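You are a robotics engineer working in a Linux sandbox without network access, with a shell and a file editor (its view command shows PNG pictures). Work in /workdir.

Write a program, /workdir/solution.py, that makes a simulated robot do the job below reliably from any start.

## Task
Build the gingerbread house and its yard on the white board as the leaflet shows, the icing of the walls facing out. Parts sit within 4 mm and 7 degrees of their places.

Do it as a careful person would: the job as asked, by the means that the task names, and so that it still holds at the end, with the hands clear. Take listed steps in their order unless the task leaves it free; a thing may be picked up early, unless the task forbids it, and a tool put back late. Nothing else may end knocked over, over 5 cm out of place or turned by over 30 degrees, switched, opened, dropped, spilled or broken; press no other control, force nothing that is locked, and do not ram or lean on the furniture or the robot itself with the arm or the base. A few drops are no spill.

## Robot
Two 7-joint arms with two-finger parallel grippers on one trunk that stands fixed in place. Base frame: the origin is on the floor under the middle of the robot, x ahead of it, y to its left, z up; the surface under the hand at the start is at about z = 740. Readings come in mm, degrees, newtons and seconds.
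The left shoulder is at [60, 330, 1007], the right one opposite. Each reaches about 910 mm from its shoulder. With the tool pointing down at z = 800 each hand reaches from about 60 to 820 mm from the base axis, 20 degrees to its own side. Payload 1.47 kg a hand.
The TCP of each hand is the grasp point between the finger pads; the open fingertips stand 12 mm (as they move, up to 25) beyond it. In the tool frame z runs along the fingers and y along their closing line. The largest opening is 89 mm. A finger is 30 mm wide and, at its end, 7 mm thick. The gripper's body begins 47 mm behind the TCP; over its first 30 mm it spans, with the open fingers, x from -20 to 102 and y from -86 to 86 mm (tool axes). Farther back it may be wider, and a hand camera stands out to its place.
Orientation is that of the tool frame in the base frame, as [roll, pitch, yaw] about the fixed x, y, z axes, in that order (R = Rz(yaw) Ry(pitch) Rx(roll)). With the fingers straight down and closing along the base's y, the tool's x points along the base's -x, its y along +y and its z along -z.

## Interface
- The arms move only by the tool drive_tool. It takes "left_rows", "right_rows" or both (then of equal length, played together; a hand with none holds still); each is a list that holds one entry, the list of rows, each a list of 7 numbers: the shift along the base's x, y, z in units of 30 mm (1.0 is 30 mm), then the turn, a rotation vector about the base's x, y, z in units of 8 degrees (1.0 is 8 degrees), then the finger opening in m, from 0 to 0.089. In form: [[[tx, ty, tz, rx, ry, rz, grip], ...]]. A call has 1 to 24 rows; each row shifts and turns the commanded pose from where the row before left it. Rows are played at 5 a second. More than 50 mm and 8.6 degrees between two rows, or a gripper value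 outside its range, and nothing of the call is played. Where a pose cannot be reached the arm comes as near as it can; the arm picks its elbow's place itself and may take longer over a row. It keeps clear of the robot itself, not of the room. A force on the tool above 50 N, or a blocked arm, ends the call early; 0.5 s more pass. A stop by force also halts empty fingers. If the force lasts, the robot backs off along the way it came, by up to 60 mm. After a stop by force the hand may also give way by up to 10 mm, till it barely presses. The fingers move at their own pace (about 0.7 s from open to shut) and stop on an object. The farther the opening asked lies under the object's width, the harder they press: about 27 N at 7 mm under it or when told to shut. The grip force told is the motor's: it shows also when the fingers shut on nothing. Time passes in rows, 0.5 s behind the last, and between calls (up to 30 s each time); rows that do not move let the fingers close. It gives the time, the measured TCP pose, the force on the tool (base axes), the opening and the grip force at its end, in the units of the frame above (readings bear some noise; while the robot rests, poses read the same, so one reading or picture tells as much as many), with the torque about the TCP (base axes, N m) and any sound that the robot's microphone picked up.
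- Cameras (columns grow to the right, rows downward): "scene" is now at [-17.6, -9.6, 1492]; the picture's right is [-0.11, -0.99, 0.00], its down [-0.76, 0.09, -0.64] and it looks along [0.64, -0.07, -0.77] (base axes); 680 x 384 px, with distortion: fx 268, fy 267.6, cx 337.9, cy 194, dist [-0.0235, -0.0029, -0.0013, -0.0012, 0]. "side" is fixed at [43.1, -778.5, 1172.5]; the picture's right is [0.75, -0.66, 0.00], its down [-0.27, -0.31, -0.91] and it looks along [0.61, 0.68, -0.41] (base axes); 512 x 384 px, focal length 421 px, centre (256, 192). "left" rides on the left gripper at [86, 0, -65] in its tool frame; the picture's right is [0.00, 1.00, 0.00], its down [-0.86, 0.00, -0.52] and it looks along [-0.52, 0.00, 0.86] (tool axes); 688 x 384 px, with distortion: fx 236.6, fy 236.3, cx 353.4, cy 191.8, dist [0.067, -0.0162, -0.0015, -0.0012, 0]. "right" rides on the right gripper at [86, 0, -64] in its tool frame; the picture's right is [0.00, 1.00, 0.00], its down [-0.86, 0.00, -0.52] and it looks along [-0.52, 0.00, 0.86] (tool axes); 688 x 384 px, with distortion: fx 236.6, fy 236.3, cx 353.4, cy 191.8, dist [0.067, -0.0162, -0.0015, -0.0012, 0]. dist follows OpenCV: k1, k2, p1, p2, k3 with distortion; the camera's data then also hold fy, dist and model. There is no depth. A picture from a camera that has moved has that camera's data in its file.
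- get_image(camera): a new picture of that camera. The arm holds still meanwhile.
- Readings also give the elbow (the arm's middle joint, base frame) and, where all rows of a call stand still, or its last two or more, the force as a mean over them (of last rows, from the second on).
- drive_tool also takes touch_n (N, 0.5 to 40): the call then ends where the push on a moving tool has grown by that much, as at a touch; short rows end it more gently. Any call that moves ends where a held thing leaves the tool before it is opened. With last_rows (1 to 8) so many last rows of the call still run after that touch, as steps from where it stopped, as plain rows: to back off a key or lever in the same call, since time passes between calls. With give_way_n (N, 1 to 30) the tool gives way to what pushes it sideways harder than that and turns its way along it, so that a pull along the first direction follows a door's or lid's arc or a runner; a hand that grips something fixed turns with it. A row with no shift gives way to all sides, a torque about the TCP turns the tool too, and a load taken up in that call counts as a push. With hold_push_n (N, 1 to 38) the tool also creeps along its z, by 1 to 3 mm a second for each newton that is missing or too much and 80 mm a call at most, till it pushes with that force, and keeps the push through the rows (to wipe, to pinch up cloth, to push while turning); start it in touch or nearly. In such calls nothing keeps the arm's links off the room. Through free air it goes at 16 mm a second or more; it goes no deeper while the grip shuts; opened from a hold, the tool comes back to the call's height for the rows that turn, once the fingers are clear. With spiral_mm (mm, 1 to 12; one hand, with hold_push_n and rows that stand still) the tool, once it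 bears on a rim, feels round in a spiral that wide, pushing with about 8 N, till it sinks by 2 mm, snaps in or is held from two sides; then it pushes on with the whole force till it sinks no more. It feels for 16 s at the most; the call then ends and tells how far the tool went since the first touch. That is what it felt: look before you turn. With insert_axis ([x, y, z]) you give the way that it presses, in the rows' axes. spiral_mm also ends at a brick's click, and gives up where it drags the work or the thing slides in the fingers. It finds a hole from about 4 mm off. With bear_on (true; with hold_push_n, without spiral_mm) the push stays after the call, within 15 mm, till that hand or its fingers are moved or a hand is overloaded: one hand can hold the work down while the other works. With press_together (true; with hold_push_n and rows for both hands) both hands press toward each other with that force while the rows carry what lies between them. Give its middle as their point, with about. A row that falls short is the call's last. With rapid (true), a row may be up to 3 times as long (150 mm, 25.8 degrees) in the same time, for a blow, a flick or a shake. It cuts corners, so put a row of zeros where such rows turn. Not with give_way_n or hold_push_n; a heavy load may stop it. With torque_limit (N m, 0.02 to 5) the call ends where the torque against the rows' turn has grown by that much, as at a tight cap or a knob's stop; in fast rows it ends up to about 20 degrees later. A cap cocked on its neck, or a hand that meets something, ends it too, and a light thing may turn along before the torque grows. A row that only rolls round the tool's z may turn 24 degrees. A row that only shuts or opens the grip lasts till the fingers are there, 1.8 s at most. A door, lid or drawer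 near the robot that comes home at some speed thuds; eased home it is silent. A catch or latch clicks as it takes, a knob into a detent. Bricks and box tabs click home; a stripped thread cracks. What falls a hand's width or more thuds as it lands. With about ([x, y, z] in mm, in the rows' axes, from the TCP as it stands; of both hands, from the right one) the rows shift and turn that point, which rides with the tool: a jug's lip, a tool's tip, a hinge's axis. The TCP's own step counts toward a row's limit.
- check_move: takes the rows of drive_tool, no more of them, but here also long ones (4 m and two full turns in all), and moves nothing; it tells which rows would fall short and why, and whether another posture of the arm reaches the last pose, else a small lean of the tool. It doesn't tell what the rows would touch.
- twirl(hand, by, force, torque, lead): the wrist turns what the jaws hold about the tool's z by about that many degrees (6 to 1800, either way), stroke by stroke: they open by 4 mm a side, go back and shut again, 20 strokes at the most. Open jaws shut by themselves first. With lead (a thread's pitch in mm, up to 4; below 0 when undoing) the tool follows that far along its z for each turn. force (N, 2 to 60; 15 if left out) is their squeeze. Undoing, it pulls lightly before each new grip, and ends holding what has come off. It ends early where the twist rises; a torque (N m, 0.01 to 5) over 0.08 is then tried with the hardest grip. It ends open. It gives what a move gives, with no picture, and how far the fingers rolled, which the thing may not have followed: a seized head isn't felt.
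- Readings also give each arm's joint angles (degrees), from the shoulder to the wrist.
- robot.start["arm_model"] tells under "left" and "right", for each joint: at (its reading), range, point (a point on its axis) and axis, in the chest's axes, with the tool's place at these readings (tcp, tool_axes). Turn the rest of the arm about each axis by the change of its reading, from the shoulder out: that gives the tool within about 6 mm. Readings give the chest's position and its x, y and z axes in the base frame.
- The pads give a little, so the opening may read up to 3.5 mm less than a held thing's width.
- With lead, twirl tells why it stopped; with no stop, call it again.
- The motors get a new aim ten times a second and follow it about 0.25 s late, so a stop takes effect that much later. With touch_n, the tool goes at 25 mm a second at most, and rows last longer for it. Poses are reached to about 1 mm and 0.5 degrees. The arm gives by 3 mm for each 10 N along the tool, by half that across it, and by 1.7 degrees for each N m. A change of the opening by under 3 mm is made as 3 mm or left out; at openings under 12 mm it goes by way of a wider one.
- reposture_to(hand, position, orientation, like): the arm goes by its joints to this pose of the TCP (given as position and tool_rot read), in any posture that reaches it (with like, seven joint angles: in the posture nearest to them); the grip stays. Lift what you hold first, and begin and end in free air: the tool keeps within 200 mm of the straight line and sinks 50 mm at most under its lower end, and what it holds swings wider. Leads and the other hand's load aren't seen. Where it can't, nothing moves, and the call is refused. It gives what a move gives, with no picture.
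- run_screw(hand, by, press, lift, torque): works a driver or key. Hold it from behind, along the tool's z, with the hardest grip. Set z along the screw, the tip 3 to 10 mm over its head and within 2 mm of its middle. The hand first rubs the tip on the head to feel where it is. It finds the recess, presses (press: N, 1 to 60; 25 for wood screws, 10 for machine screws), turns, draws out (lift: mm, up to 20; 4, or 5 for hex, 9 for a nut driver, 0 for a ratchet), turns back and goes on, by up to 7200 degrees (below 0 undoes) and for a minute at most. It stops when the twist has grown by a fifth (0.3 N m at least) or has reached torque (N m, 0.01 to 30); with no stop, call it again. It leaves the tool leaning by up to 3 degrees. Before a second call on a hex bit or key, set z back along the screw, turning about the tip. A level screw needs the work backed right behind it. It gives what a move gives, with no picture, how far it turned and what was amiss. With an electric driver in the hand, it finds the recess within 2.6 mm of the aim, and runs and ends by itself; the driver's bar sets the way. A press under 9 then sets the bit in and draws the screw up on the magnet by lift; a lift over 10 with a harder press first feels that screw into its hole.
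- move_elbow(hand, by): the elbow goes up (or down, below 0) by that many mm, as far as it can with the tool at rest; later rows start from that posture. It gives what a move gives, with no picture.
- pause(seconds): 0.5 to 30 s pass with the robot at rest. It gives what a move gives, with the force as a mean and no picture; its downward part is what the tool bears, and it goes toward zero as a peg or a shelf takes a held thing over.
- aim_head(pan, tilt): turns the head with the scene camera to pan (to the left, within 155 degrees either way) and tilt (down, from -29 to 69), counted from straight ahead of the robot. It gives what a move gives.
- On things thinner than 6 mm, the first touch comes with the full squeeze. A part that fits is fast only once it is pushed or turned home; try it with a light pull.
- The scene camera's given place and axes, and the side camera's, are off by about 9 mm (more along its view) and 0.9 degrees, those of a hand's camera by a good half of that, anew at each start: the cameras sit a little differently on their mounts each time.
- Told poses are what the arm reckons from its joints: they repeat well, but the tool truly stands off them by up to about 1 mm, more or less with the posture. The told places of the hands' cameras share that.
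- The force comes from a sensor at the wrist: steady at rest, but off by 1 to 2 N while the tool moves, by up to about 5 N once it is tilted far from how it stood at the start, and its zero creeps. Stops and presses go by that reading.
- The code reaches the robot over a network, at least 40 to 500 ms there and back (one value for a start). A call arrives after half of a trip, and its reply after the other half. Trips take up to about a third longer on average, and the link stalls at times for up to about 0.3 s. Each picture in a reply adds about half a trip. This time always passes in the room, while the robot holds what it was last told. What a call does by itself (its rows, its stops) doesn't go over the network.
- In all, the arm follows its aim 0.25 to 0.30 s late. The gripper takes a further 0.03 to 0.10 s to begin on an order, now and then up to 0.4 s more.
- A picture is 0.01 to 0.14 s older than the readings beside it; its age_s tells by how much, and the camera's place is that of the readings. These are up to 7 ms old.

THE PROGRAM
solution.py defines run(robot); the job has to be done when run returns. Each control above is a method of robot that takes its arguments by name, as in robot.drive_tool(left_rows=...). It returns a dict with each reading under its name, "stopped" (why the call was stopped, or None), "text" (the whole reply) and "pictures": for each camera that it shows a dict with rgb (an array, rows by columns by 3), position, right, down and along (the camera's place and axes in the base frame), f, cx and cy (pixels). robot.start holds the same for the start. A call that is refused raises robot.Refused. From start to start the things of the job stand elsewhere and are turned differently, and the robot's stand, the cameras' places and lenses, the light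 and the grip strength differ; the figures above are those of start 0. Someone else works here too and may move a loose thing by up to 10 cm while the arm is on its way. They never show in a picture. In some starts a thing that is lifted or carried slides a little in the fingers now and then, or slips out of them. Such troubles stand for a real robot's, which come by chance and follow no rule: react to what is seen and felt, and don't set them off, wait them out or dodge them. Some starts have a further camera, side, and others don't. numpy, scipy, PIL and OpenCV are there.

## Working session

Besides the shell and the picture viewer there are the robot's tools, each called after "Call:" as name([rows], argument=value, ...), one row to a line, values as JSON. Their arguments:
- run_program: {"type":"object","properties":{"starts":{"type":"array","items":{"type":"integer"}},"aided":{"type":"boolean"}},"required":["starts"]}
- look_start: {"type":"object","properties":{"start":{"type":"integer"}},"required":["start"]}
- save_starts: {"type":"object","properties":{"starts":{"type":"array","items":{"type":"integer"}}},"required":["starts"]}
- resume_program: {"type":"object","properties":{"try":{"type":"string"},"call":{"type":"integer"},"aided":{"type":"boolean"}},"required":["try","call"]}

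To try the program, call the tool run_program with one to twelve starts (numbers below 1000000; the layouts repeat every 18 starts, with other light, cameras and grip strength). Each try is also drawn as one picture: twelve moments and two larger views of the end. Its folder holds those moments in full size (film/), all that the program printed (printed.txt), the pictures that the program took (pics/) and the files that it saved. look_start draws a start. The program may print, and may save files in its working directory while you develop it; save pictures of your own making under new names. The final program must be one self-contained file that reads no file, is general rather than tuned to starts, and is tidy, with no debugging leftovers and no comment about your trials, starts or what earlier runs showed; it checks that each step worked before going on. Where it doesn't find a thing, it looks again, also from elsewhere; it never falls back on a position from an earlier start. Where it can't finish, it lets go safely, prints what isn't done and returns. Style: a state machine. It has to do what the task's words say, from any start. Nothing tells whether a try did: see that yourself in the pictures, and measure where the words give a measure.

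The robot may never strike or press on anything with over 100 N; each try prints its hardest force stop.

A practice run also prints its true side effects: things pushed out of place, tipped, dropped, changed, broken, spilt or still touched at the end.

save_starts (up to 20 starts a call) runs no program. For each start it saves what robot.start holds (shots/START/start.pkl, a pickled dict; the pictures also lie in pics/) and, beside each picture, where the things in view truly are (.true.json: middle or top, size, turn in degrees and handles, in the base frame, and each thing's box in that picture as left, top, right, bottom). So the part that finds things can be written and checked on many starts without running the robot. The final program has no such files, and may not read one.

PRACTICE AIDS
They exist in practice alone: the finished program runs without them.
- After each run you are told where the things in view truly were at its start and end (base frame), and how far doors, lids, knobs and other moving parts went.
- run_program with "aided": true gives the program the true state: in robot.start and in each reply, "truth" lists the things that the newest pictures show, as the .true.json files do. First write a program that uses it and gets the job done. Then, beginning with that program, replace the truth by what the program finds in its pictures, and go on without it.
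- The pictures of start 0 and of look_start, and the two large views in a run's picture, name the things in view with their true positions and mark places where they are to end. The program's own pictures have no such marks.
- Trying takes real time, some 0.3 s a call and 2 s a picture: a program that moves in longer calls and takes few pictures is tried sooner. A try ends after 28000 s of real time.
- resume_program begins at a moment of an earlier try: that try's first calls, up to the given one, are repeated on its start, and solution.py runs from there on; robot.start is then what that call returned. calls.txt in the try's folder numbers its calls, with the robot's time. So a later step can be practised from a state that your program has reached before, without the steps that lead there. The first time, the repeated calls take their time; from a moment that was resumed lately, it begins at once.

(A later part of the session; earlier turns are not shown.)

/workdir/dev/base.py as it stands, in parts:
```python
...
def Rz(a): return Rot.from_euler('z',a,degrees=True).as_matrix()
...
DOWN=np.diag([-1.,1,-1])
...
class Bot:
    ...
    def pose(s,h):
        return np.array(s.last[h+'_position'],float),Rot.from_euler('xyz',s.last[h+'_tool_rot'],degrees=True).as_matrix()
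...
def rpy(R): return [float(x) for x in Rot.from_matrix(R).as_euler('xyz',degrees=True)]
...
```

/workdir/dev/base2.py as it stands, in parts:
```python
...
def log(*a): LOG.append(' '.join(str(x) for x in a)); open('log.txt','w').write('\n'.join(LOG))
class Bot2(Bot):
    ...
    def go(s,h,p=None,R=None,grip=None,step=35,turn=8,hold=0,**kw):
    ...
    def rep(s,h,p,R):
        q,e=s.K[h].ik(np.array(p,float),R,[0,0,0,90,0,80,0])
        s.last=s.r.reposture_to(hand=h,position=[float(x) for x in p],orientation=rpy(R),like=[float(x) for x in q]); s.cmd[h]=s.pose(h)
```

```bash
cd /workdir/dev; cat > ex3.py <<'EOF'
def run(robot):
    np.set_printoptions(suppress=True,precision=1)
    b=Bot2(robot)
    b.rep('right',[400,-380,1020],Rz(180)@DOWN); b.rep('left',[400,380,1020],Rz(180)@DOWN)
    def truth(c): return robot.get_image(camera=c)['truth']
    def near(T,n,p):
        L=[t for t in T if t['name']==n]
        return min(L,key=lambda t:np.linalg.norm(np.array(t['centre'])-p)) if L else None
    T0=truth('scene');B=np.array(near(T0,'snow board',0)['centre'])
    spec={'door gable':(838,24,180),'window gable':(838,24,180),'gingerbread roof':(779,36,90),'biscuit fence':(792,20,180),'tree lower half':(805,20,180),'tree upper half':(808,20,180),'candy cane':(812,20,180),'biscuit chimney':(783,46,180)}
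    cur='left'
    for n,(z,op,da) in spec.items():
        for t in [t for t in T0 if t['name']==n]:
            p=np.array(t['centre']);h='left' if p[1]>B[1]+100 else 'right'
            if np.hypot(p[0]-60,abs(p[1])-330)>680: continue
            if h!=cur: b.go(cur,[400,380 if cur=='left' else -380,1020]);cur=h
            def tgt(t):
                psi=(t['yaw']+da-90)%180+90; return np.array([t['centre'][0],t['centre'][1],z+(t['foot_top_z'][0]-745 if 'roof' in n else t['foot_top_z'][0]-740 if 'chim' in n else 0)]),Rz(psi)@DOWN
            g,R=tgt(t);b.go(h,[g[0],g[1],940],R,grip=op);b.go(h,g+[0,0,50]);t=near(truth(h),n,p)
            if t is None: continue
            if np.linalg.norm(np.array(t['centre'])-p)>2: log('MOVED',n,p,t)
            g,R=tgt(t);b.go(h,g+[0,0,50],R);b.go(h,g,step=10);b.go(h,grip=0,hold=2)
            t=near(truth(h),n,p);P,Q=b.pose(h);r0=(np.array(t['centre'])-P)@Q;y0=t['yaw']-rpy(Q)[2]
            def chk(tag):
                P,Q=b.pose(h);t=near(truth(h),n,P)
                if t is None: log('LOST',n,tag);return
                log('HELD',n,tag,(np.array(t['centre'])-P)@Q-r0,round((t['yaw']-rpy(Q)[2]-y0+180)%360-180),t['tilt'],t['centre'],t['size'])
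            b.go(h,g+[0,0,20],step=6);b.go(h,[g[0],g[1],940]);chk('up')
            b.go(h,[B[0],B[1],940]);chk('over');b.go(h,[B[0],B[1],880]);b.go(h,[B[0],B[1],940]);b.go(h,[g[0],g[1],940]);b.go(h,g+[0,0,25]);chk('back')
            b.go(h,g,step=5,touch_n=5);b.go(h,grip=op,hold=2);b.go(h,[g[0],g[1],940],step=25)
EOF
cat base.py base2.py ex3.py > ../solution.py
```

```text
(no output)
```

Call:
run_program(starts=[19,20,23,24,25,26,28,29,30,34], aided=true)

```text
start 19: the program ran to its end; ended at 409 s after 264 calls; force stops 0; side effects: none; picture: runs/007_start19/film.png
truly, at the start (base frame, mm): snow board middle [606.0, -99.0, 749.0], turned -91.0 degrees; window gable middle [685.0, 371.0, 802.0], turned -92.0 degrees; door gable middle [680.0, 247.0, 802.0], turned -92.0 degrees; gingerbread wall middle [637.0, 373.0, 783.0], turned -92.0 degrees; gingerbread roof middle [542.0, 405.0, 758.0], turned 93.0 degrees; tree lower half middle [615.0, -345.0, 781.0], turned -90.0 degrees; tree upper half middle [660.0, -345.0, 783.0], turned -90.0 degrees; biscuit fence middle [570.0, -345.0, 769.0], turned -90.0 degrees; candy cane middle [646.0, -277.0, 782.0], turned 0.0 degrees; gingerbread wall middle [632.0, 249.0, 783.0], turned -92.0 degrees; gingerbread roof middle [500.0, 273.0, 758.0], turned -138.0 degrees; tree lower half middle [615.0, -425.0, 781.0], turned -90.0 degrees; tree upper half middle [660.0, -425.0, 783.0], turned -90.0 degrees; biscuit fence middle [570.0, -425.0, 769.0], turned -90.0 degrees; candy cane middle [646.0, -493.0, 782.0], turned 0.0 degrees; biscuit chimney middle [417.0, -18.0, 762.0], turned -1.0 degrees
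truly, at the end (base frame, mm): snow board middle [606.0, -99.0, 749.0], turned -91.0 degrees; window gable middle [685.0, 372.0, 803.0], turned -92.0 degrees; door gable middle [679.0, 247.0, 803.0], turned -92.0 degrees; gingerbread wall middle [637.0, 373.0, 783.0], turned -92.0 degrees; gingerbread roof middle [542.0, 410.0, 758.0], turned 90.0 degrees; tree lower half middle [616.0, -346.0, 781.0], turned -90.0 degrees; tree upper half middle [660.0, -346.0, 783.0], turned -90.0 degrees; biscuit fence middle [571.0, -346.0, 769.0], turned -90.0 degrees; candy cane middle [646.0, -278.0, 782.0], turned 0.0 degrees; gingerbread wall middle [632.0, 249.0, 783.0], turned -92.0 degrees; gingerbread roof middle [520.0, 252.0, 758.0], turned -140.0 degrees; tree lower half middle [615.0, -426.0, 781.0], turned -90.0 degrees; tree upper half middle [660.0, -425.0, 783.0], turned -90.0 degrees; biscuit fence middle [571.0, -426.0, 769.0], turned -90.0 degrees; candy cane middle [646.0, -495.0, 782.0], turned 1.0 degrees; biscuit chimney middle [417.0, -19.0, 762.0], turned -1.0 degrees

start 20: the program ran to its end; ended at 303 s after 244 calls; force stops 0; side effects: house roof broken; house roof broken; picture: runs/007_start20/film.png
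truly, at the start (base frame, mm): snow board middle [590.0, 12.0, 749.0], turned -86.0 degrees; window gable middle [706.0, 417.0, 802.0], turned -105.0 degrees; door gable middle [673.0, 297.0, 802.0], turned -105.0 degrees; gingerbread wall middle [659.0, 430.0, 783.0], turned -105.0 degrees; gingerbread roof middle [552.0, 452.0, 758.0], turned -103.0 degrees; tree lower half middle [615.0, -245.0, 781.0], turned -90.0 degrees; tree upper half middle [660.0, -245.0, 783.0], turned -90.0 degrees; biscuit fence middle [570.0, -245.0, 769.0], turned -90.0 degrees; candy cane middle [646.0, -177.0, 782.0], turned 0.0 degrees; gingerbread wall middle [627.0, 310.0, 783.0], turned -105.0 degrees; gingerbread roof middle [505.0, 344.0, 758.0], turned -105.0 degrees; tree lower half middle [615.0, -325.0, 781.0], turned -90.0 degrees; tree upper half middle [660.0, -325.0, 783.0], turned -90.0 degrees; biscuit fence middle [570.0, -325.0, 769.0], turned -90.0 degrees; candy cane middle [646.0, -393.0, 782.0], turned 0.0 degrees; biscuit chimney middle [740.0, -340.0, 762.0], turned 153.0 degrees
truly, at the end (base frame, mm): snow board middle [590.0, 12.0, 749.0], turned -86.0 degrees; window gable middle [706.0, 418.0, 803.0], turned -105.0 degrees; door gable middle [674.0, 298.0, 802.0], turned -105.0 degrees; gingerbread wall middle [659.0, 430.0, 783.0], turned -105.0 degrees; gingerbread roof middle [551.0, 446.0, 758.0], turned -103.0 degrees; tree lower half middle [615.0, -247.0, 781.0], turned -90.0 degrees; tree upper half middle [661.0, -247.0, 783.0], turned -90.0 degrees; biscuit fence middle [571.0, -247.0, 769.0], turned -90.0 degrees; candy cane middle [647.0, -180.0, 782.0], turned 0.0 degrees; gingerbread wall middle [627.0, 310.0, 783.0], turned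 -105.0 degrees; gingerbread roof middle [504.0, 339.0, 758.0], turned -105.0 degrees; tree lower half middle [615.0, -327.0, 781.0], turned -90.0 degrees; tree upper half middle [660.0, -327.0, 783.0], turned -90.0 degrees; biscuit fence middle [570.0, -326.0, 769.0], turned -90.0 degrees; candy cane middle [646.0, -396.0, 782.0], turned 0.0 degrees; biscuit chimney middle [740.0, -340.0, 762.0], turned 153.0 degrees

start 23: the program ran to its end; ended at 357 s after 264 calls; force stops 0; side effects: house roof broken; house roof broken; picture: runs/007_start23/film.png
truly, at the start (base frame, mm): snow board middle [547.0, -71.0, 749.0], turned -103.0 degrees; window gable middle [709.0, 344.0, 802.0], turned -102.0 degrees; door gable middle [683.0, 223.0, 802.0], turned -102.0 degrees; gingerbread wall middle [662.0, 354.0, 783.0], turned -102.0 degrees; gingerbread roof middle [539.0, 381.0, 758.0], turned -102.0 degrees; tree lower half middle [565.0, -345.0, 781.0], turned -90.0 degrees; tree upper half middle [610.0, -345.0, 783.0], turned -90.0 degrees; biscuit fence middle [520.0, -345.0, 769.0], turned -90.0 degrees; candy cane middle [596.0, -277.0, 782.0], turned 0.0 degrees; gingerbread wall middle [636.0, 233.0, 783.0], turned -102.0 degrees; gingerbread roof middle [515.0, 260.0, 758.0], turned -55.0 degrees; tree lower half middle [565.0, -425.0, 781.0], turned -90.0 degrees; tree upper half middle [610.0, -425.0, 783.0], turned -90.0 degrees; biscuit fence middle [520.0, -425.0, 769.0], turned -90.0 degrees; candy cane middle [596.0, -493.0, 782.0], turned 0.0 degrees; biscuit chimney middle [366.0, -99.0, 762.0], turned -168.0 degrees
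truly, at the end (base frame, mm): snow board middle [547.0, -71.0, 749.0], turned -103.0 degrees; window gable middle [709.0, 345.0, 803.0], turned -102.0 degrees; door gable middle [683.0, 223.0, 803.0], turned -102.0 degrees; gingerbread wall middle [662.0, 354.0, 783.0], turned -102.0 degrees; gingerbread roof middle [537.0, 373.0, 758.0], turned -103.0 degrees; tree lower half middle [564.0, -345.0, 781.0], turned -90.0 degrees; tree upper half middle [609.0, -345.0, 783.0], turned -90.0 degrees; biscuit fence middle [519.0, -344.0, 769.0], turned -90.0 degrees; candy cane middle [596.0, -277.0, 782.0], turned 0.0 degrees; gingerbread wall middle [636.0, 233.0, 783.0], turned -102.0 degrees; gingerbread roof middle [520.0, 255.0, 758.0], turned -57.0 degrees; tree lower half middle [564.0, -425.0, 781.0], turned -90.0 degrees; tree upper half middle [609.0, -424.0, 783.0], turned -90.0 degrees; biscuit fence middle [519.0, -425.0, 769.0], turned -90.0 degrees; candy cane middle [596.0, -493.0, 782.0], turned 0.0 degrees; biscuit chimney middle [365.0, -98.0, 762.0], turned -168.0 degrees

start 24: the program ran to its end; ended at 356 s after 244 calls; force stops 0; side effects: house roof broken; house chimney broken; picture: runs/007_start24/film.png
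truly, at the start (base frame, mm): snow board middle [567.0, 31.0, 749.0], turned -100.0 degrees; window gable middle [624.0, 424.0, 802.0], turned -91.0 degrees; door gable middle [622.0, 300.0, 802.0], turned -91.0 degrees; gingerbread wall middle [576.0, 424.0, 783.0], turned -91.0 degrees; gingerbread roof middle [762.0, 499.0, 753.0], turned 50.0 degrees; tree lower half middle [565.0, -245.0, 781.0], turned -90.0 degrees; tree upper half middle [610.0, -245.0, 783.0], turned -90.0 degrees; biscuit fence middle [520.0, -245.0, 769.0], turned -90.0 degrees; candy cane middle [596.0, -177.0, 782.0], turned 0.0 degrees; gingerbread wall middle [574.0, 300.0, 783.0], turned -91.0 degrees; gingerbread roof middle [448.0, 301.0, 758.0], turned -91.0 degrees; tree lower half middle [565.0, -325.0, 781.0], turned -90.0 degrees; tree upper half middle [610.0, -325.0, 783.0], turned -90.0 degrees; biscuit fence middle [520.0, -325.0, 769.0], turned -90.0 degrees; candy cane middle [596.0, -393.0, 782.0], turned 0.0 degrees; biscuit chimney middle [435.0, -236.0, 767.0], turned -42.0 degrees
truly, at the end (base frame, mm): snow board middle [567.0, 31.0, 749.0], turned -100.0 degrees; window gable middle [624.0, 423.0, 803.0], turned -91.0 degrees; door gable middle [622.0, 300.0, 803.0], turned -91.0 degrees; gingerbread wall middle [576.0, 424.0, 783.0], turned -91.0 degrees; gingerbread roof middle [762.0, 499.0, 753.0], turned 50.0 degrees; tree lower half middle [564.0, -246.0, 781.0], turned -90.0 degrees; tree upper half middle [610.0, -246.0, 783.0], turned -90.0 degrees; biscuit fence middle [519.0, -245.0, 769.0], turned -90.0 degrees; candy cane middle [629.0, 28.0, 762.0], turned 60.0 degrees; gingerbread wall middle [574.0, 300.0, 783.0], turned -91.0 degrees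; gingerbread roof middle [448.0, 297.0, 758.0], turned -90.0 degrees; tree lower half middle [564.0, -325.0, 781.0], turned -90.0 degrees; tree upper half middle [609.0, -325.0, 783.0], turned -90.0 degrees; biscuit fence middle [519.0, -325.0, 769.0], turned -90.0 degrees; candy cane middle [596.0, -393.0, 782.0], turned 0.0 degrees; biscuit chimney middle [435.0, -237.0, 767.0], turned -42.0 degrees

start 25: the program ran to its end; ended at 343 s after 244 calls; force stops 0; side effects: none; picture: runs/007_start25/film.png
truly, at the start (base frame, mm): snow board middle [577.0, -12.0, 749.0], turned -89.0 degrees; window gable middle [692.0, 497.0, 802.0], turned -63.0 degrees; door gable middle [749.0, 387.0, 802.0], turned -63.0 degrees; gingerbread wall middle [649.0, 475.0, 783.0], turned -63.0 degrees; gingerbread roof middle [538.0, 417.0, 758.0], turned -63.0 degrees; tree lower half middle [615.0, -295.0, 781.0], turned -90.0 degrees; tree upper half middle [660.0, -295.0, 783.0], turned -90.0 degrees; biscuit fence middle [570.0, -295.0, 769.0], turned -90.0 degrees; candy cane middle [646.0, -227.0, 782.0], turned 0.0 degrees; gingerbread wall middle [707.0, 365.0, 783.0], turned -63.0 degrees; gingerbread roof middle [595.0, 307.0, 758.0], turned -63.0 degrees; tree lower half middle [615.0, -375.0, 781.0], turned -90.0 degrees; tree upper half middle [660.0, -375.0, 783.0], turned -90.0 degrees; biscuit fence middle [570.0, -375.0, 769.0], turned -90.0 degrees; candy cane middle [646.0, -443.0, 782.0], turned 0.0 degrees; biscuit chimney middle [489.0, -399.0, 767.0], turned -146.0 degrees
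truly, at the end (base frame, mm): snow board middle [577.0, -12.0, 749.0], turned -89.0 degrees; window gable middle [693.0, 497.0, 803.0], turned -63.0 degrees; door gable middle [749.0, 387.0, 802.0], turned -63.0 degrees; gingerbread wall middle [649.0, 475.0, 783.0], turned -63.0 degrees; gingerbread roof middle [540.0, 412.0, 758.0], turned -63.0 degrees; tree lower half middle [614.0, -295.0, 781.0], turned -90.0 degrees; tree upper half middle [660.0, -295.0, 783.0], turned -90.0 degrees; biscuit fence middle [570.0, -295.0, 769.0], turned -90.0 degrees; candy cane middle [646.0, -227.0, 782.0], turned 0.0 degrees; gingerbread wall middle [707.0, 365.0, 783.0], turned -63.0 degrees; gingerbread roof middle [597.0, 301.0, 758.0], turned -62.0 degrees; tree lower half middle [614.0, -375.0, 781.0], turned -90.0 degrees; tree upper half middle [659.0, -375.0, 783.0], turned -90.0 degrees; biscuit fence middle [570.0, -374.0, 769.0], turned -90.0 degrees; candy cane middle [646.0, -443.0, 782.0], turned 0.0 degrees; biscuit chimney middle [489.0, -399.0, 767.0], turned -146.0 degrees

start 26: the program ran to its end; ended at 383 s after 264 calls; force stops 0; side effects: house roof broken; house roof broken; picture: runs/007_start26/film.png
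truly, at the start (base frame, mm): snow board middle [568.0, -29.0, 749.0], turned -92.0 degrees; window gable middle [642.0, 340.0, 802.0], turned -100.0 degrees; door gable middle [619.0, 218.0, 802.0], turned -100.0 degrees; gingerbread wall middle [594.0, 348.0, 783.0], turned -100.0 degrees; gingerbread roof middle [470.0, 371.0, 758.0], turned -100.0 degrees; tree lower half middle [565.0, -295.0, 781.0], turned -90.0 degrees; tree upper half middle [610.0, -295.0, 783.0], turned -90.0 degrees; biscuit fence middle [520.0, -295.0, 769.0], turned -90.0 degrees; candy cane middle [596.0, -227.0, 782.0], turned 0.0 degrees; gingerbread wall middle [572.0, 226.0, 783.0], turned -100.0 degrees; gingerbread roof middle [460.0, 253.0, 758.0], turned 161.0 degrees; tree lower half middle [565.0, -375.0, 781.0], turned -90.0 degrees; tree upper half middle [610.0, -375.0, 783.0], turned -90.0 degrees; biscuit fence middle [520.0, -375.0, 769.0], turned -90.0 degrees; candy cane middle [596.0, -443.0, 782.0], turned 0.0 degrees; biscuit chimney middle [483.0, -544.0, 762.0], turned 109.0 degrees
truly, at the end (base frame, mm): snow board middle [568.0, -29.0, 749.0], turned -92.0 degrees; window gable middle [642.0, 340.0, 803.0], turned -100.0 degrees; door gable middle [620.0, 219.0, 802.0], turned -100.0 degrees; gingerbread wall middle [594.0, 348.0, 783.0], turned -100.0 degrees; gingerbread roof middle [470.0, 366.0, 758.0], turned -100.0 degrees; tree lower half middle [564.0, -295.0, 781.0], turned -90.0 degrees; tree upper half middle [609.0, -295.0, 783.0], turned -90.0 degrees; biscuit fence middle [519.0, -295.0, 769.0], turned -90.0 degrees; candy cane middle [596.0, -227.0, 782.0], turned 0.0 degrees; gingerbread wall middle [572.0, 226.0, 783.0], turned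 -100.0 degrees; gingerbread roof middle [455.0, 254.0, 758.0], turned 161.0 degrees; tree lower half middle [564.0, -375.0, 781.0], turned -90.0 degrees; tree upper half middle [609.0, -375.0, 783.0], turned -90.0 degrees; biscuit fence middle [519.0, -375.0, 769.0], turned -90.0 degrees; candy cane middle [596.0, -442.0, 782.0], turned 0.0 degrees; biscuit chimney middle [483.0, -545.0, 762.0], turned 109.0 degrees

start 28: the program ran to its end; ended at 346 s after 244 calls; force stops 0; side effects: house roof broken; house roof broken; picture: runs/007_start28/film.png
truly, at the start (base frame, mm): snow board middle [529.0, -42.0, 749.0], turned -87.0 degrees; window gable middle [674.0, 311.0, 802.0], turned -97.0 degrees; door gable middle [659.0, 188.0, 802.0], turned -97.0 degrees; gingerbread wall middle [627.0, 317.0, 783.0], turned -97.0 degrees; gingerbread roof middle [502.0, 332.0, 758.0], turned -97.0 degrees; tree lower half middle [565.0, -295.0, 781.0], turned -90.0 degrees; tree upper half middle [610.0, -295.0, 783.0], turned -90.0 degrees; biscuit fence middle [520.0, -295.0, 769.0], turned -90.0 degrees; candy cane middle [596.0, -227.0, 782.0], turned 0.0 degrees; gingerbread wall middle [612.0, 194.0, 783.0], turned -97.0 degrees; gingerbread roof middle [482.0, 236.0, 758.0], turned 91.0 degrees; tree lower half middle [565.0, -375.0, 781.0], turned -90.0 degrees; tree upper half middle [610.0, -375.0, 783.0], turned -90.0 degrees; biscuit fence middle [520.0, -375.0, 769.0], turned -90.0 degrees; candy cane middle [596.0, -443.0, 782.0], turned 0.0 degrees; biscuit chimney middle [818.0, -329.0, 762.0], turned -159.0 degrees
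truly, at the end (base frame, mm): snow board middle [529.0, -42.0, 749.0], turned -87.0 degrees; window gable middle [662.0, 312.0, 802.0], turned -97.0 degrees; door gable middle [659.0, 188.0, 803.0], turned -97.0 degrees; gingerbread wall middle [627.0, 317.0, 783.0], turned -97.0 degrees; gingerbread roof middle [500.0, 327.0, 758.0], turned -97.0 degrees; tree lower half middle [564.0, -296.0, 781.0], turned -90.0 degrees; tree upper half middle [610.0, -296.0, 783.0], turned -90.0 degrees; biscuit fence middle [519.0, -295.0, 769.0], turned -90.0 degrees; candy cane middle [596.0, -227.0, 782.0], turned 0.0 degrees; gingerbread wall middle [612.0, 194.0, 783.0], turned -97.0 degrees; gingerbread roof middle [481.0, 243.0, 758.0], turned 92.0 degrees; tree lower half middle [564.0, -375.0, 781.0], turned -90.0 degrees; tree upper half middle [610.0, -375.0, 783.0], turned -90.0 degrees; biscuit fence middle [520.0, -375.0, 769.0], turned -90.0 degrees; candy cane middle [596.0, -443.0, 782.0], turned 0.0 degrees; biscuit chimney middle [818.0, -329.0, 762.0], turned -159.0 degrees

start 29: the program ran to its end; ended at 339 s after 244 calls; force stops 0; side effects: house roof broken; house roof broken; picture: runs/007_start29/film.png
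truly, at the start (base frame, mm): snow board middle [536.0, -53.0, 749.0], turned -92.0 degrees; window gable middle [620.0, 374.0, 802.0], turned -89.0 degrees; door gable middle [622.0, 250.0, 802.0], turned -89.0 degrees; gingerbread wall middle [572.0, 374.0, 783.0], turned -89.0 degrees; gingerbread roof middle [484.0, 375.0, 758.0], turned 165.0 degrees; tree lower half middle [565.0, -345.0, 781.0], turned -90.0 degrees; tree upper half middle [610.0, -345.0, 783.0], turned -90.0 degrees; biscuit fence middle [520.0, -345.0, 769.0], turned -90.0 degrees; candy cane middle [596.0, -277.0, 782.0], turned 0.0 degrees; gingerbread wall middle [574.0, 250.0, 783.0], turned -89.0 degrees; gingerbread roof middle [475.0, 224.0, 758.0], turned -99.0 degrees; tree lower half middle [565.0, -425.0, 781.0], turned -90.0 degrees; tree upper half middle [610.0, -425.0, 783.0], turned -90.0 degrees; biscuit fence middle [520.0, -425.0, 769.0], turned -90.0 degrees; candy cane middle [596.0, -493.0, 782.0], turned 0.0 degrees; biscuit chimney middle [793.0, -339.0, 762.0], turned 7.0 degrees
truly, at the end (base frame, mm): snow board middle [536.0, -53.0, 749.0], turned -92.0 degrees; window gable middle [620.0, 374.0, 803.0], turned -89.0 degrees; door gable middle [622.0, 251.0, 802.0], turned -89.0 degrees; gingerbread wall middle [572.0, 374.0, 783.0], turned -89.0 degrees; gingerbread roof middle [478.0, 375.0, 758.0], turned 165.0 degrees; tree lower half middle [565.0, -345.0, 781.0], turned -90.0 degrees; tree upper half middle [609.0, -345.0, 783.0], turned -90.0 degrees; biscuit fence middle [520.0, -345.0, 769.0], turned -90.0 degrees; candy cane middle [596.0, -277.0, 782.0], turned 0.0 degrees; gingerbread wall middle [574.0, 250.0, 783.0], turned -89.0 degrees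; gingerbread roof middle [475.0, 219.0, 758.0], turned -95.0 degrees; tree lower half middle [565.0, -425.0, 781.0], turned -90.0 degrees; tree upper half middle [610.0, -425.0, 783.0], turned -90.0 degrees; biscuit fence middle [520.0, -426.0, 769.0], turned -90.0 degrees; candy cane middle [596.0, -493.0, 782.0], turned 0.0 degrees; biscuit chimney middle [793.0, -339.0, 762.0], turned 7.0 degrees

start 30: the program ran to its end; ended at 419 s after 264 calls; force stops 0; side effects: none; picture: runs/007_start30/film.png
truly, at the start (base frame, mm): snow board middle [559.0, -36.0, 749.0], turned -95.0 degrees; window gable middle [708.0, 383.0, 802.0], turned -114.0 degrees; door gable middle [658.0, 270.0, 802.0], turned -114.0 degrees; gingerbread wall middle [664.0, 403.0, 783.0], turned -114.0 degrees; gingerbread roof middle [549.0, 453.0, 758.0], turned -114.0 degrees; tree lower half middle [565.0, -295.0, 781.0], turned -90.0 degrees; tree upper half middle [610.0, -295.0, 783.0], turned -90.0 degrees; biscuit fence middle [520.0, -295.0, 769.0], turned -90.0 degrees; candy cane middle [596.0, -227.0, 782.0], turned 0.0 degrees; gingerbread wall middle [614.0, 289.0, 783.0], turned -114.0 degrees; gingerbread roof middle [499.0, 340.0, 758.0], turned -114.0 degrees; tree lower half middle [565.0, -375.0, 781.0], turned -90.0 degrees; tree upper half middle [610.0, -375.0, 783.0], turned -90.0 degrees; biscuit fence middle [520.0, -375.0, 769.0], turned -90.0 degrees; candy cane middle [596.0, -443.0, 782.0], turned 0.0 degrees; biscuit chimney middle [353.0, -251.0, 762.0], turned -121.0 degrees
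truly, at the end (base frame, mm): snow board middle [559.0, -36.0, 749.0], turned -95.0 degrees; window gable middle [708.0, 383.0, 803.0], turned -114.0 degrees; door gable middle [667.0, 266.0, 802.0], turned -114.0 degrees; gingerbread wall middle [664.0, 403.0, 783.0], turned -114.0 degrees; gingerbread roof middle [547.0, 449.0, 758.0], turned -114.0 degrees; tree lower half middle [565.0, -295.0, 781.0], turned -90.0 degrees; tree upper half middle [610.0, -296.0, 783.0], turned -90.0 degrees; biscuit fence middle [520.0, -296.0, 769.0], turned -90.0 degrees; candy cane middle [596.0, -228.0, 782.0], turned 0.0 degrees; gingerbread wall middle [614.0, 289.0, 783.0], turned -114.0 degrees; gingerbread roof middle [499.0, 336.0, 758.0], turned -114.0 degrees; tree lower half middle [565.0, -375.0, 781.0], turned -90.0 degrees; tree upper half middle [610.0, -376.0, 783.0], turned -90.0 degrees; biscuit fence middle [520.0, -376.0, 769.0], turned -90.0 degrees; candy cane middle [596.0, -444.0, 782.0], turned 0.0 degrees; biscuit chimney middle [353.0, -251.0, 762.0], turned -121.0 degrees

start 34: the program ran to its end; ended at 360 s after 264 calls; force stops 0; side effects: house roof broken; picture: runs/007_start34/film.png
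truly, at the start (base frame, mm): snow board middle [528.0, -22.0, 749.0], turned -91.0 degrees; window gable middle [668.0, 331.0, 802.0], turned -100.0 degrees; door gable middle [646.0, 209.0, 802.0], turned -100.0 degrees; gingerbread wall middle [620.0, 339.0, 783.0], turned -100.0 degrees; gingerbread roof middle [480.0, 378.0, 758.0], turned 71.0 degrees; tree lower half middle [565.0, -295.0, 781.0], turned -90.0 degrees; tree upper half middle [610.0, -295.0, 783.0], turned -90.0 degrees; biscuit fence middle [520.0, -295.0, 769.0], turned -90.0 degrees; candy cane middle [596.0, -227.0, 782.0], turned 0.0 degrees; gingerbread wall middle [599.0, 217.0, 783.0], turned -100.0 degrees; gingerbread roof middle [475.0, 239.0, 758.0], turned -100.0 degrees; tree lower half middle [565.0, -375.0, 781.0], turned -90.0 degrees; tree upper half middle [610.0, -375.0, 783.0], turned -90.0 degrees; biscuit fence middle [520.0, -375.0, 769.0], turned -90.0 degrees; candy cane middle [596.0, -443.0, 782.0], turned 0.0 degrees; biscuit chimney middle [373.0, -134.0, 762.0], turned -14.0 degrees
truly, at the end (base frame, mm): snow board middle [528.0, -22.0, 749.0], turned -91.0 degrees; window gable middle [668.0, 330.0, 803.0], turned -100.0 degrees; door gable middle [646.0, 208.0, 803.0], turned -100.0 degrees; gingerbread wall middle [620.0, 339.0, 783.0], turned -100.0 degrees; gingerbread roof middle [481.0, 382.0, 758.0], turned 72.0 degrees; tree lower half middle [566.0, -295.0, 781.0], turned -90.0 degrees; tree upper half middle [610.0, -295.0, 783.0], turned -90.0 degrees; biscuit fence middle [520.0, -295.0, 769.0], turned -90.0 degrees; candy cane middle [596.0, -227.0, 782.0], turned 0.0 degrees; gingerbread wall middle [599.0, 217.0, 783.0], turned -100.0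 degrees; gingerbread roof middle [473.0, 232.0, 758.0], turned -100.0 degrees; tree lower half middle [565.0, -376.0, 781.0], turned -90.0 degrees; tree upper half middle [611.0, -375.0, 783.0], turned -90.0 degrees; biscuit fence middle [520.0, -375.0, 769.0], turned -90.0 degrees; candy cane middle [596.0, -442.0, 782.0], turned 1.0 degrees; biscuit chimney middle [374.0, -135.0, 762.0], turned -14.0 degrees
```

```bash
cd /workdir/runs; cat > ../dev/t2.py <<'EOF'
import glob,re,sys
for d in sorted(glob.glob('/workdir/runs/0*'))[-int(sys.argv[1]):]:
    print(d.split('/')[-1]);L=open(d+'/log.txt').read().split('\n');n=0
    for i,l in enumerate(L):
        if l.startswith('HELD'):
            n+=1
            v=[float(x) for x in re.search(r'\[(.*?)\]',l).group(1).split()];r=l.split(']')[1].split()
            if max(map(abs,v))>1.6 or abs(int(r[0]))>2 or int(r[1])>3: print('  ',re.sub(' +',' ',l)[5:75])
        elif l[:4] in('MOVE','LOST') or 'left the tool' in l: print('  ',l[:150] if l[0]!='S' else l[:60]+L[i+1][:90])
    print('  n',n)
EOF
python3 ../dev/t2.py 10
```

```text
007_start19
   door gable up [-0.1 0.6 -2. ] 0 0 [680.0, 247.0, 905.0] [100.0, 7.0, 1
   window gable over [-1.2 -0.6 5.4] 0 0 [606.0, -99.0, 900.0] [100.0, 7.
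   window gable back [-0. -0.4 5.7] 0 0 [684.0, 372.0, 822.0] [100.0, 7.0
   MOVED gingerbread roof [500. 273. 758.] {'name': 'gingerbread roof', 'centre': [525.0, 257.0, 758.0], 'size': [77.0, 124.0, 26.0], 'yaw': -140.0, 'til
   gingerbread roof over [ 0.7 -0.3 -1.9] 0 0 [602.0, -103.0, 921.0] [77.
   biscuit fence back [-0.1 -0.1 6. ] 0 1 [571.0, -425.0, 790.0] [60.0, 7
   tree lower half over [-0.6 -0.3 4. ] 0 0 [607.0, -99.0, 912.0] [54.0, 
   tree lower half back [0.3 0.5 4. ] 0 0 [615.0, -345.0, 802.0] [54.0, 7
   candy cane back [-0.8 0.4 1.9] -1 2 [646.0, -278.0, 806.0] [30.0, 8.0,
  n 39
007_start20
  n 36
007_start23
   window gable back [-0.1 -1.1 1.7] 0 0 [709.0, 345.0, 827.0] [100.0, 7.
   gingerbread roof over [-2. -0.7 -0.2] 0 1 [550.0, -76.0, 920.0] [77.0,
  n 39
007_start24
   door gable up [ 0.8 0.4 20.3] 0 1 [622.0, 301.0, 885.0] [100.0, 7.0, 1
   door gable over [ 0.2 -0.4 20.1] 0 1 [567.0, 33.0, 885.0] [100.0, 7.0,
   door gable back [ 1.2 -0. 20.7] 0 1 [622.0, 301.0, 807.0] [100.0, 7.0,
   STOP stopped in row 2 (right hand): the held thing left the 280.9 right go [567.  31. 880.] err [-0.5 -0.9  0.9] [-0.2  0.1  0.1] F [0.0, -0.4, 0.1] o
   candy cane back [ 33. -205.3 44. ] 60 90 [629.0, 28.0, 762.0] [30.0, 8
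  n 36
007_start25
   tree upper half up [-0.5 -0. 5.4] 0 0 [660.0, -294.0, 910.0] [54.0, 7.
   tree upper half over [ 0. -0.2 5. ] 0 0 [578.0, -12.0, 910.0] [54.0, 7
   tree upper half back [-0.1 0.6 4.7] 0 0 [660.0, -294.0, 803.0] [54.0, 
  n 36
007_start26
   biscuit fence up [ 0.2 -1.7 -0.4] 0 0 [520.0, -375.0, 918.0] [60.0, 7.
  n 39
007_start28
   door gable up [-0.7 -0.4 20.2] 0 0 [659.0, 188.0, 885.0] [100.0, 7.0, 
   door gable over [-1. -0.3 21.1] 0 0 [529.0, -43.0, 884.0] [100.0, 7.0,
   door gable back [-0.5 -0.3 20.7] 0 0 [659.0, 188.0, 807.0] [100.0, 7.0
   STOP stopped in row 3 (left hand): the held thing left the t46.3 left go [674. 311. 940.] err [-0.6  0.1 -1.3] [0.  0.1 0.1] F [-0.3, 0.1, -0.5] op 0.
   window gable up [ -0.2 -1.5 101.1] 0 2 [672.0, 311.0, 803.0] [100.0, 7
   window gable over [367. 100.6 103.3] 0 0 [674.0, 311.0, 803.0] [100.0,
   window gable back [-2. -2. 40.8] 0 3 [677.0, 310.0, 799.0] [100.0, 7.0
   tree lower half over [-0.2 1.9 0.7] 0 0 [528.0, -43.0, 916.0] [54.0, 7
  n 36
007_start29
   biscuit fence back [1. 1.3 6.8] 0 0 [519.0, -425.0, 788.0] [60.0, 7.0,
   tree lower half over [-1.8 1.2 0.6] 0 0 [536.0, -52.0, 916.0] [54.0, 7
  n 36
007_start30
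  n 39
007_start34
   door gable over [-0.3 -1.1 1.7] 0 0 [527.0, -22.0, 904.0] [100.0, 7.0,
  n 39
```

```bash
cd /workdir/runs; f(){ sed 's/  */ /g; s/err.*F/F/' | cut -c1-130; }; for s in 24 28; do echo == $s; grep -n -m1 -B4 "HELD door gable up" 007_start$s/log.txt | f; done; grep -B4 -A2 "left the tool" 007_start28/log.txt | f;  grep -B4 -A2 "left the tool" 007_start24/log.txt | f; for s in 19 20 23 24 25 26 28 29 30 34; do echo -n "$s: "; for n in "door gable" "gingerbread roof" "biscuit fence" "candy cane" "biscuit chimney"; do grep -B1 "HELD $n up" 007_start$s/log.txt | grep -o "op .*" | cut -c4- | tr '\n' ',' ; echo -n " | "; done; echo; done
```

```text
== 24
4-15.5 left go [622. 300. 838.] F [0.1, -0.3, 0.0] op 24.0 0.1
5-17.3 left go [622. 300. 838.] F [0.3, -0.4, -0.1] op 6.4 27.9
6-19.2 left go [622. 300. 858.] F [0.3, -0.3, -0.8] op 6.4 27.9
7-20.7 left go [622. 300. 940.] F [0.2, -0.4, -0.6] op 6.0 27.7
8:HELD door gable up [ 0.8 0.4 20.3] 0 1 [622.0, 301.0, 885.0] [100.0, 7.0, 107.0]
== 28
4-15.5 left go [659. 188. 838.] F [-0.1, 0.1, -0.1] op 23.5 0.1
5-17.1 left go [659. 188. 838.] F [0.0, -0.1, -0.4] op 6.5 27.6
6-19.0 left go [659. 188. 858.] F [0.1, -0.2, -0.7] op 6.5 11.8
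7-20.5 left go [659. 188. 940.] F [0.1, 0.0, -0.4] op 6.5 27.6
8:HELD door gable up [-0.7 -0.4 20.2] 0 0 [659.0, 188.0, 885.0] [100.0, 7.0, 107.0]
39.3 left go [674. 311. 888.] F [0.1, 0.0, -0.1] op 24.0 0.0
41.2 left go [674. 311. 838.] F [0.1, 0.2, -0.1] op 24.0 0.0
43.0 left go [674. 311. 838.] F [0.2, 0.1, -0.2] op 6.0 27.0
45.0 left go [674. 311. 858.] F [-0.1, 0.1, -0.8] op 6.0 27.3
STOP stopped in row 3 (left hand): the held thing left the tool; the commanded pose is now the measured one eft joints allow a tur
46.3 left go [674. 311. 940.] F [-0.3, 0.1, -0.5] op 0.0 22.6
HELD window gable up [ -0.2 -1.5 101.1] 0 2 [672.0, 311.0, 803.0] [100.0, 7.0, 107.0]
276.5 right go [ 596. -177. 940.] F [0.3, -0.5, -0.2] op 8.0 27.6
HELD candy cane up [ 1. -0.1 -0.7] 0 2 [596.0, -178.0, 910.0] [30.0, 8.0, 72.0]
279.1 right go [567. 31. 940.] F [0.5, -0.6, 0.1] op 8.0 27.7
HELD candy cane over [-0.7 -0.3 0.3] 0 2 [567.0, 30.0, 910.0] [30.0, 8.0, 72.0]
STOP stopped in row 2 (right hand): the held thing left the tool; the commanded pose is now the measured one .1]|right joints allo
280.9 right go [567. 31. 880.] F [0.0, -0.4, 0.1] op 0.0 22.7
282.1 right go [567. 31. 940.] F [0.2, -0.6, -0.1] op 0.0 22.6
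19: 6.1 22.7, | 16.3 22.6,16.6 23.5, | 6.7 23.0,6.4 22.6, | 8.0 22.9,8.0 23.3, | 25.6 23.0, | 
20: 5.1 27.3, | 15.2 28.0,15.2 28.0, | 5.9 27.4,6.2 27.7, | 8.2 28.1,8.2 28.4, |  | 
23: 6.5 22.9, | 13.5 22.8,14.0 23.1, | 6.8 22.2,6.8 23.1, | 8.1 22.9,8.1 22.9, | 24.4 22.9, | 
24: 6.0 27.7, | 13.2 28.1, | 6.0 27.6,5.6 27.4, | 8.0 27.6,8.0 27.9, | 22.4 27.9, | 
25:  | 16.4 24.1,16.0 24.1, | 6.7 24.1,6.7 24.0, | 8.0 23.7,8.0 24.8, | 24.4 24.1, | 
26: 6.5 27.3, | 14.9 27.8,13.9 28.0, | 6.0 27.1,6.5 27.7, | 7.9 28.1,7.9 28.3, | 25.9 27.6, | 
28: 6.5 27.6, | 14.4 27.9,16.1 28.2, | 5.5 27.6,5.5 26.7, | 7.9 27.9,7.9 27.9, |  | 
29: 6.5 28.5, | 14.4 27.9,15.1 28.0, | 6.0 27.7,5.5 26.8, | 7.9 28.2,7.9 28.0, |  | 
30: 6.5 23.9, | 15.6 23.8,16.0 23.7, | 6.8 23.8,6.8 23.6, | 8.2 24.1,8.2 24.0, | 24.8 24.2, | 
34: 5.5 27.7, | 14.4 28.1,15.9 27.9, | 5.9 27.2,5.9 27.4, | 8.1 28.4,8.1 28.5, | 23.3 27.7, | 
```

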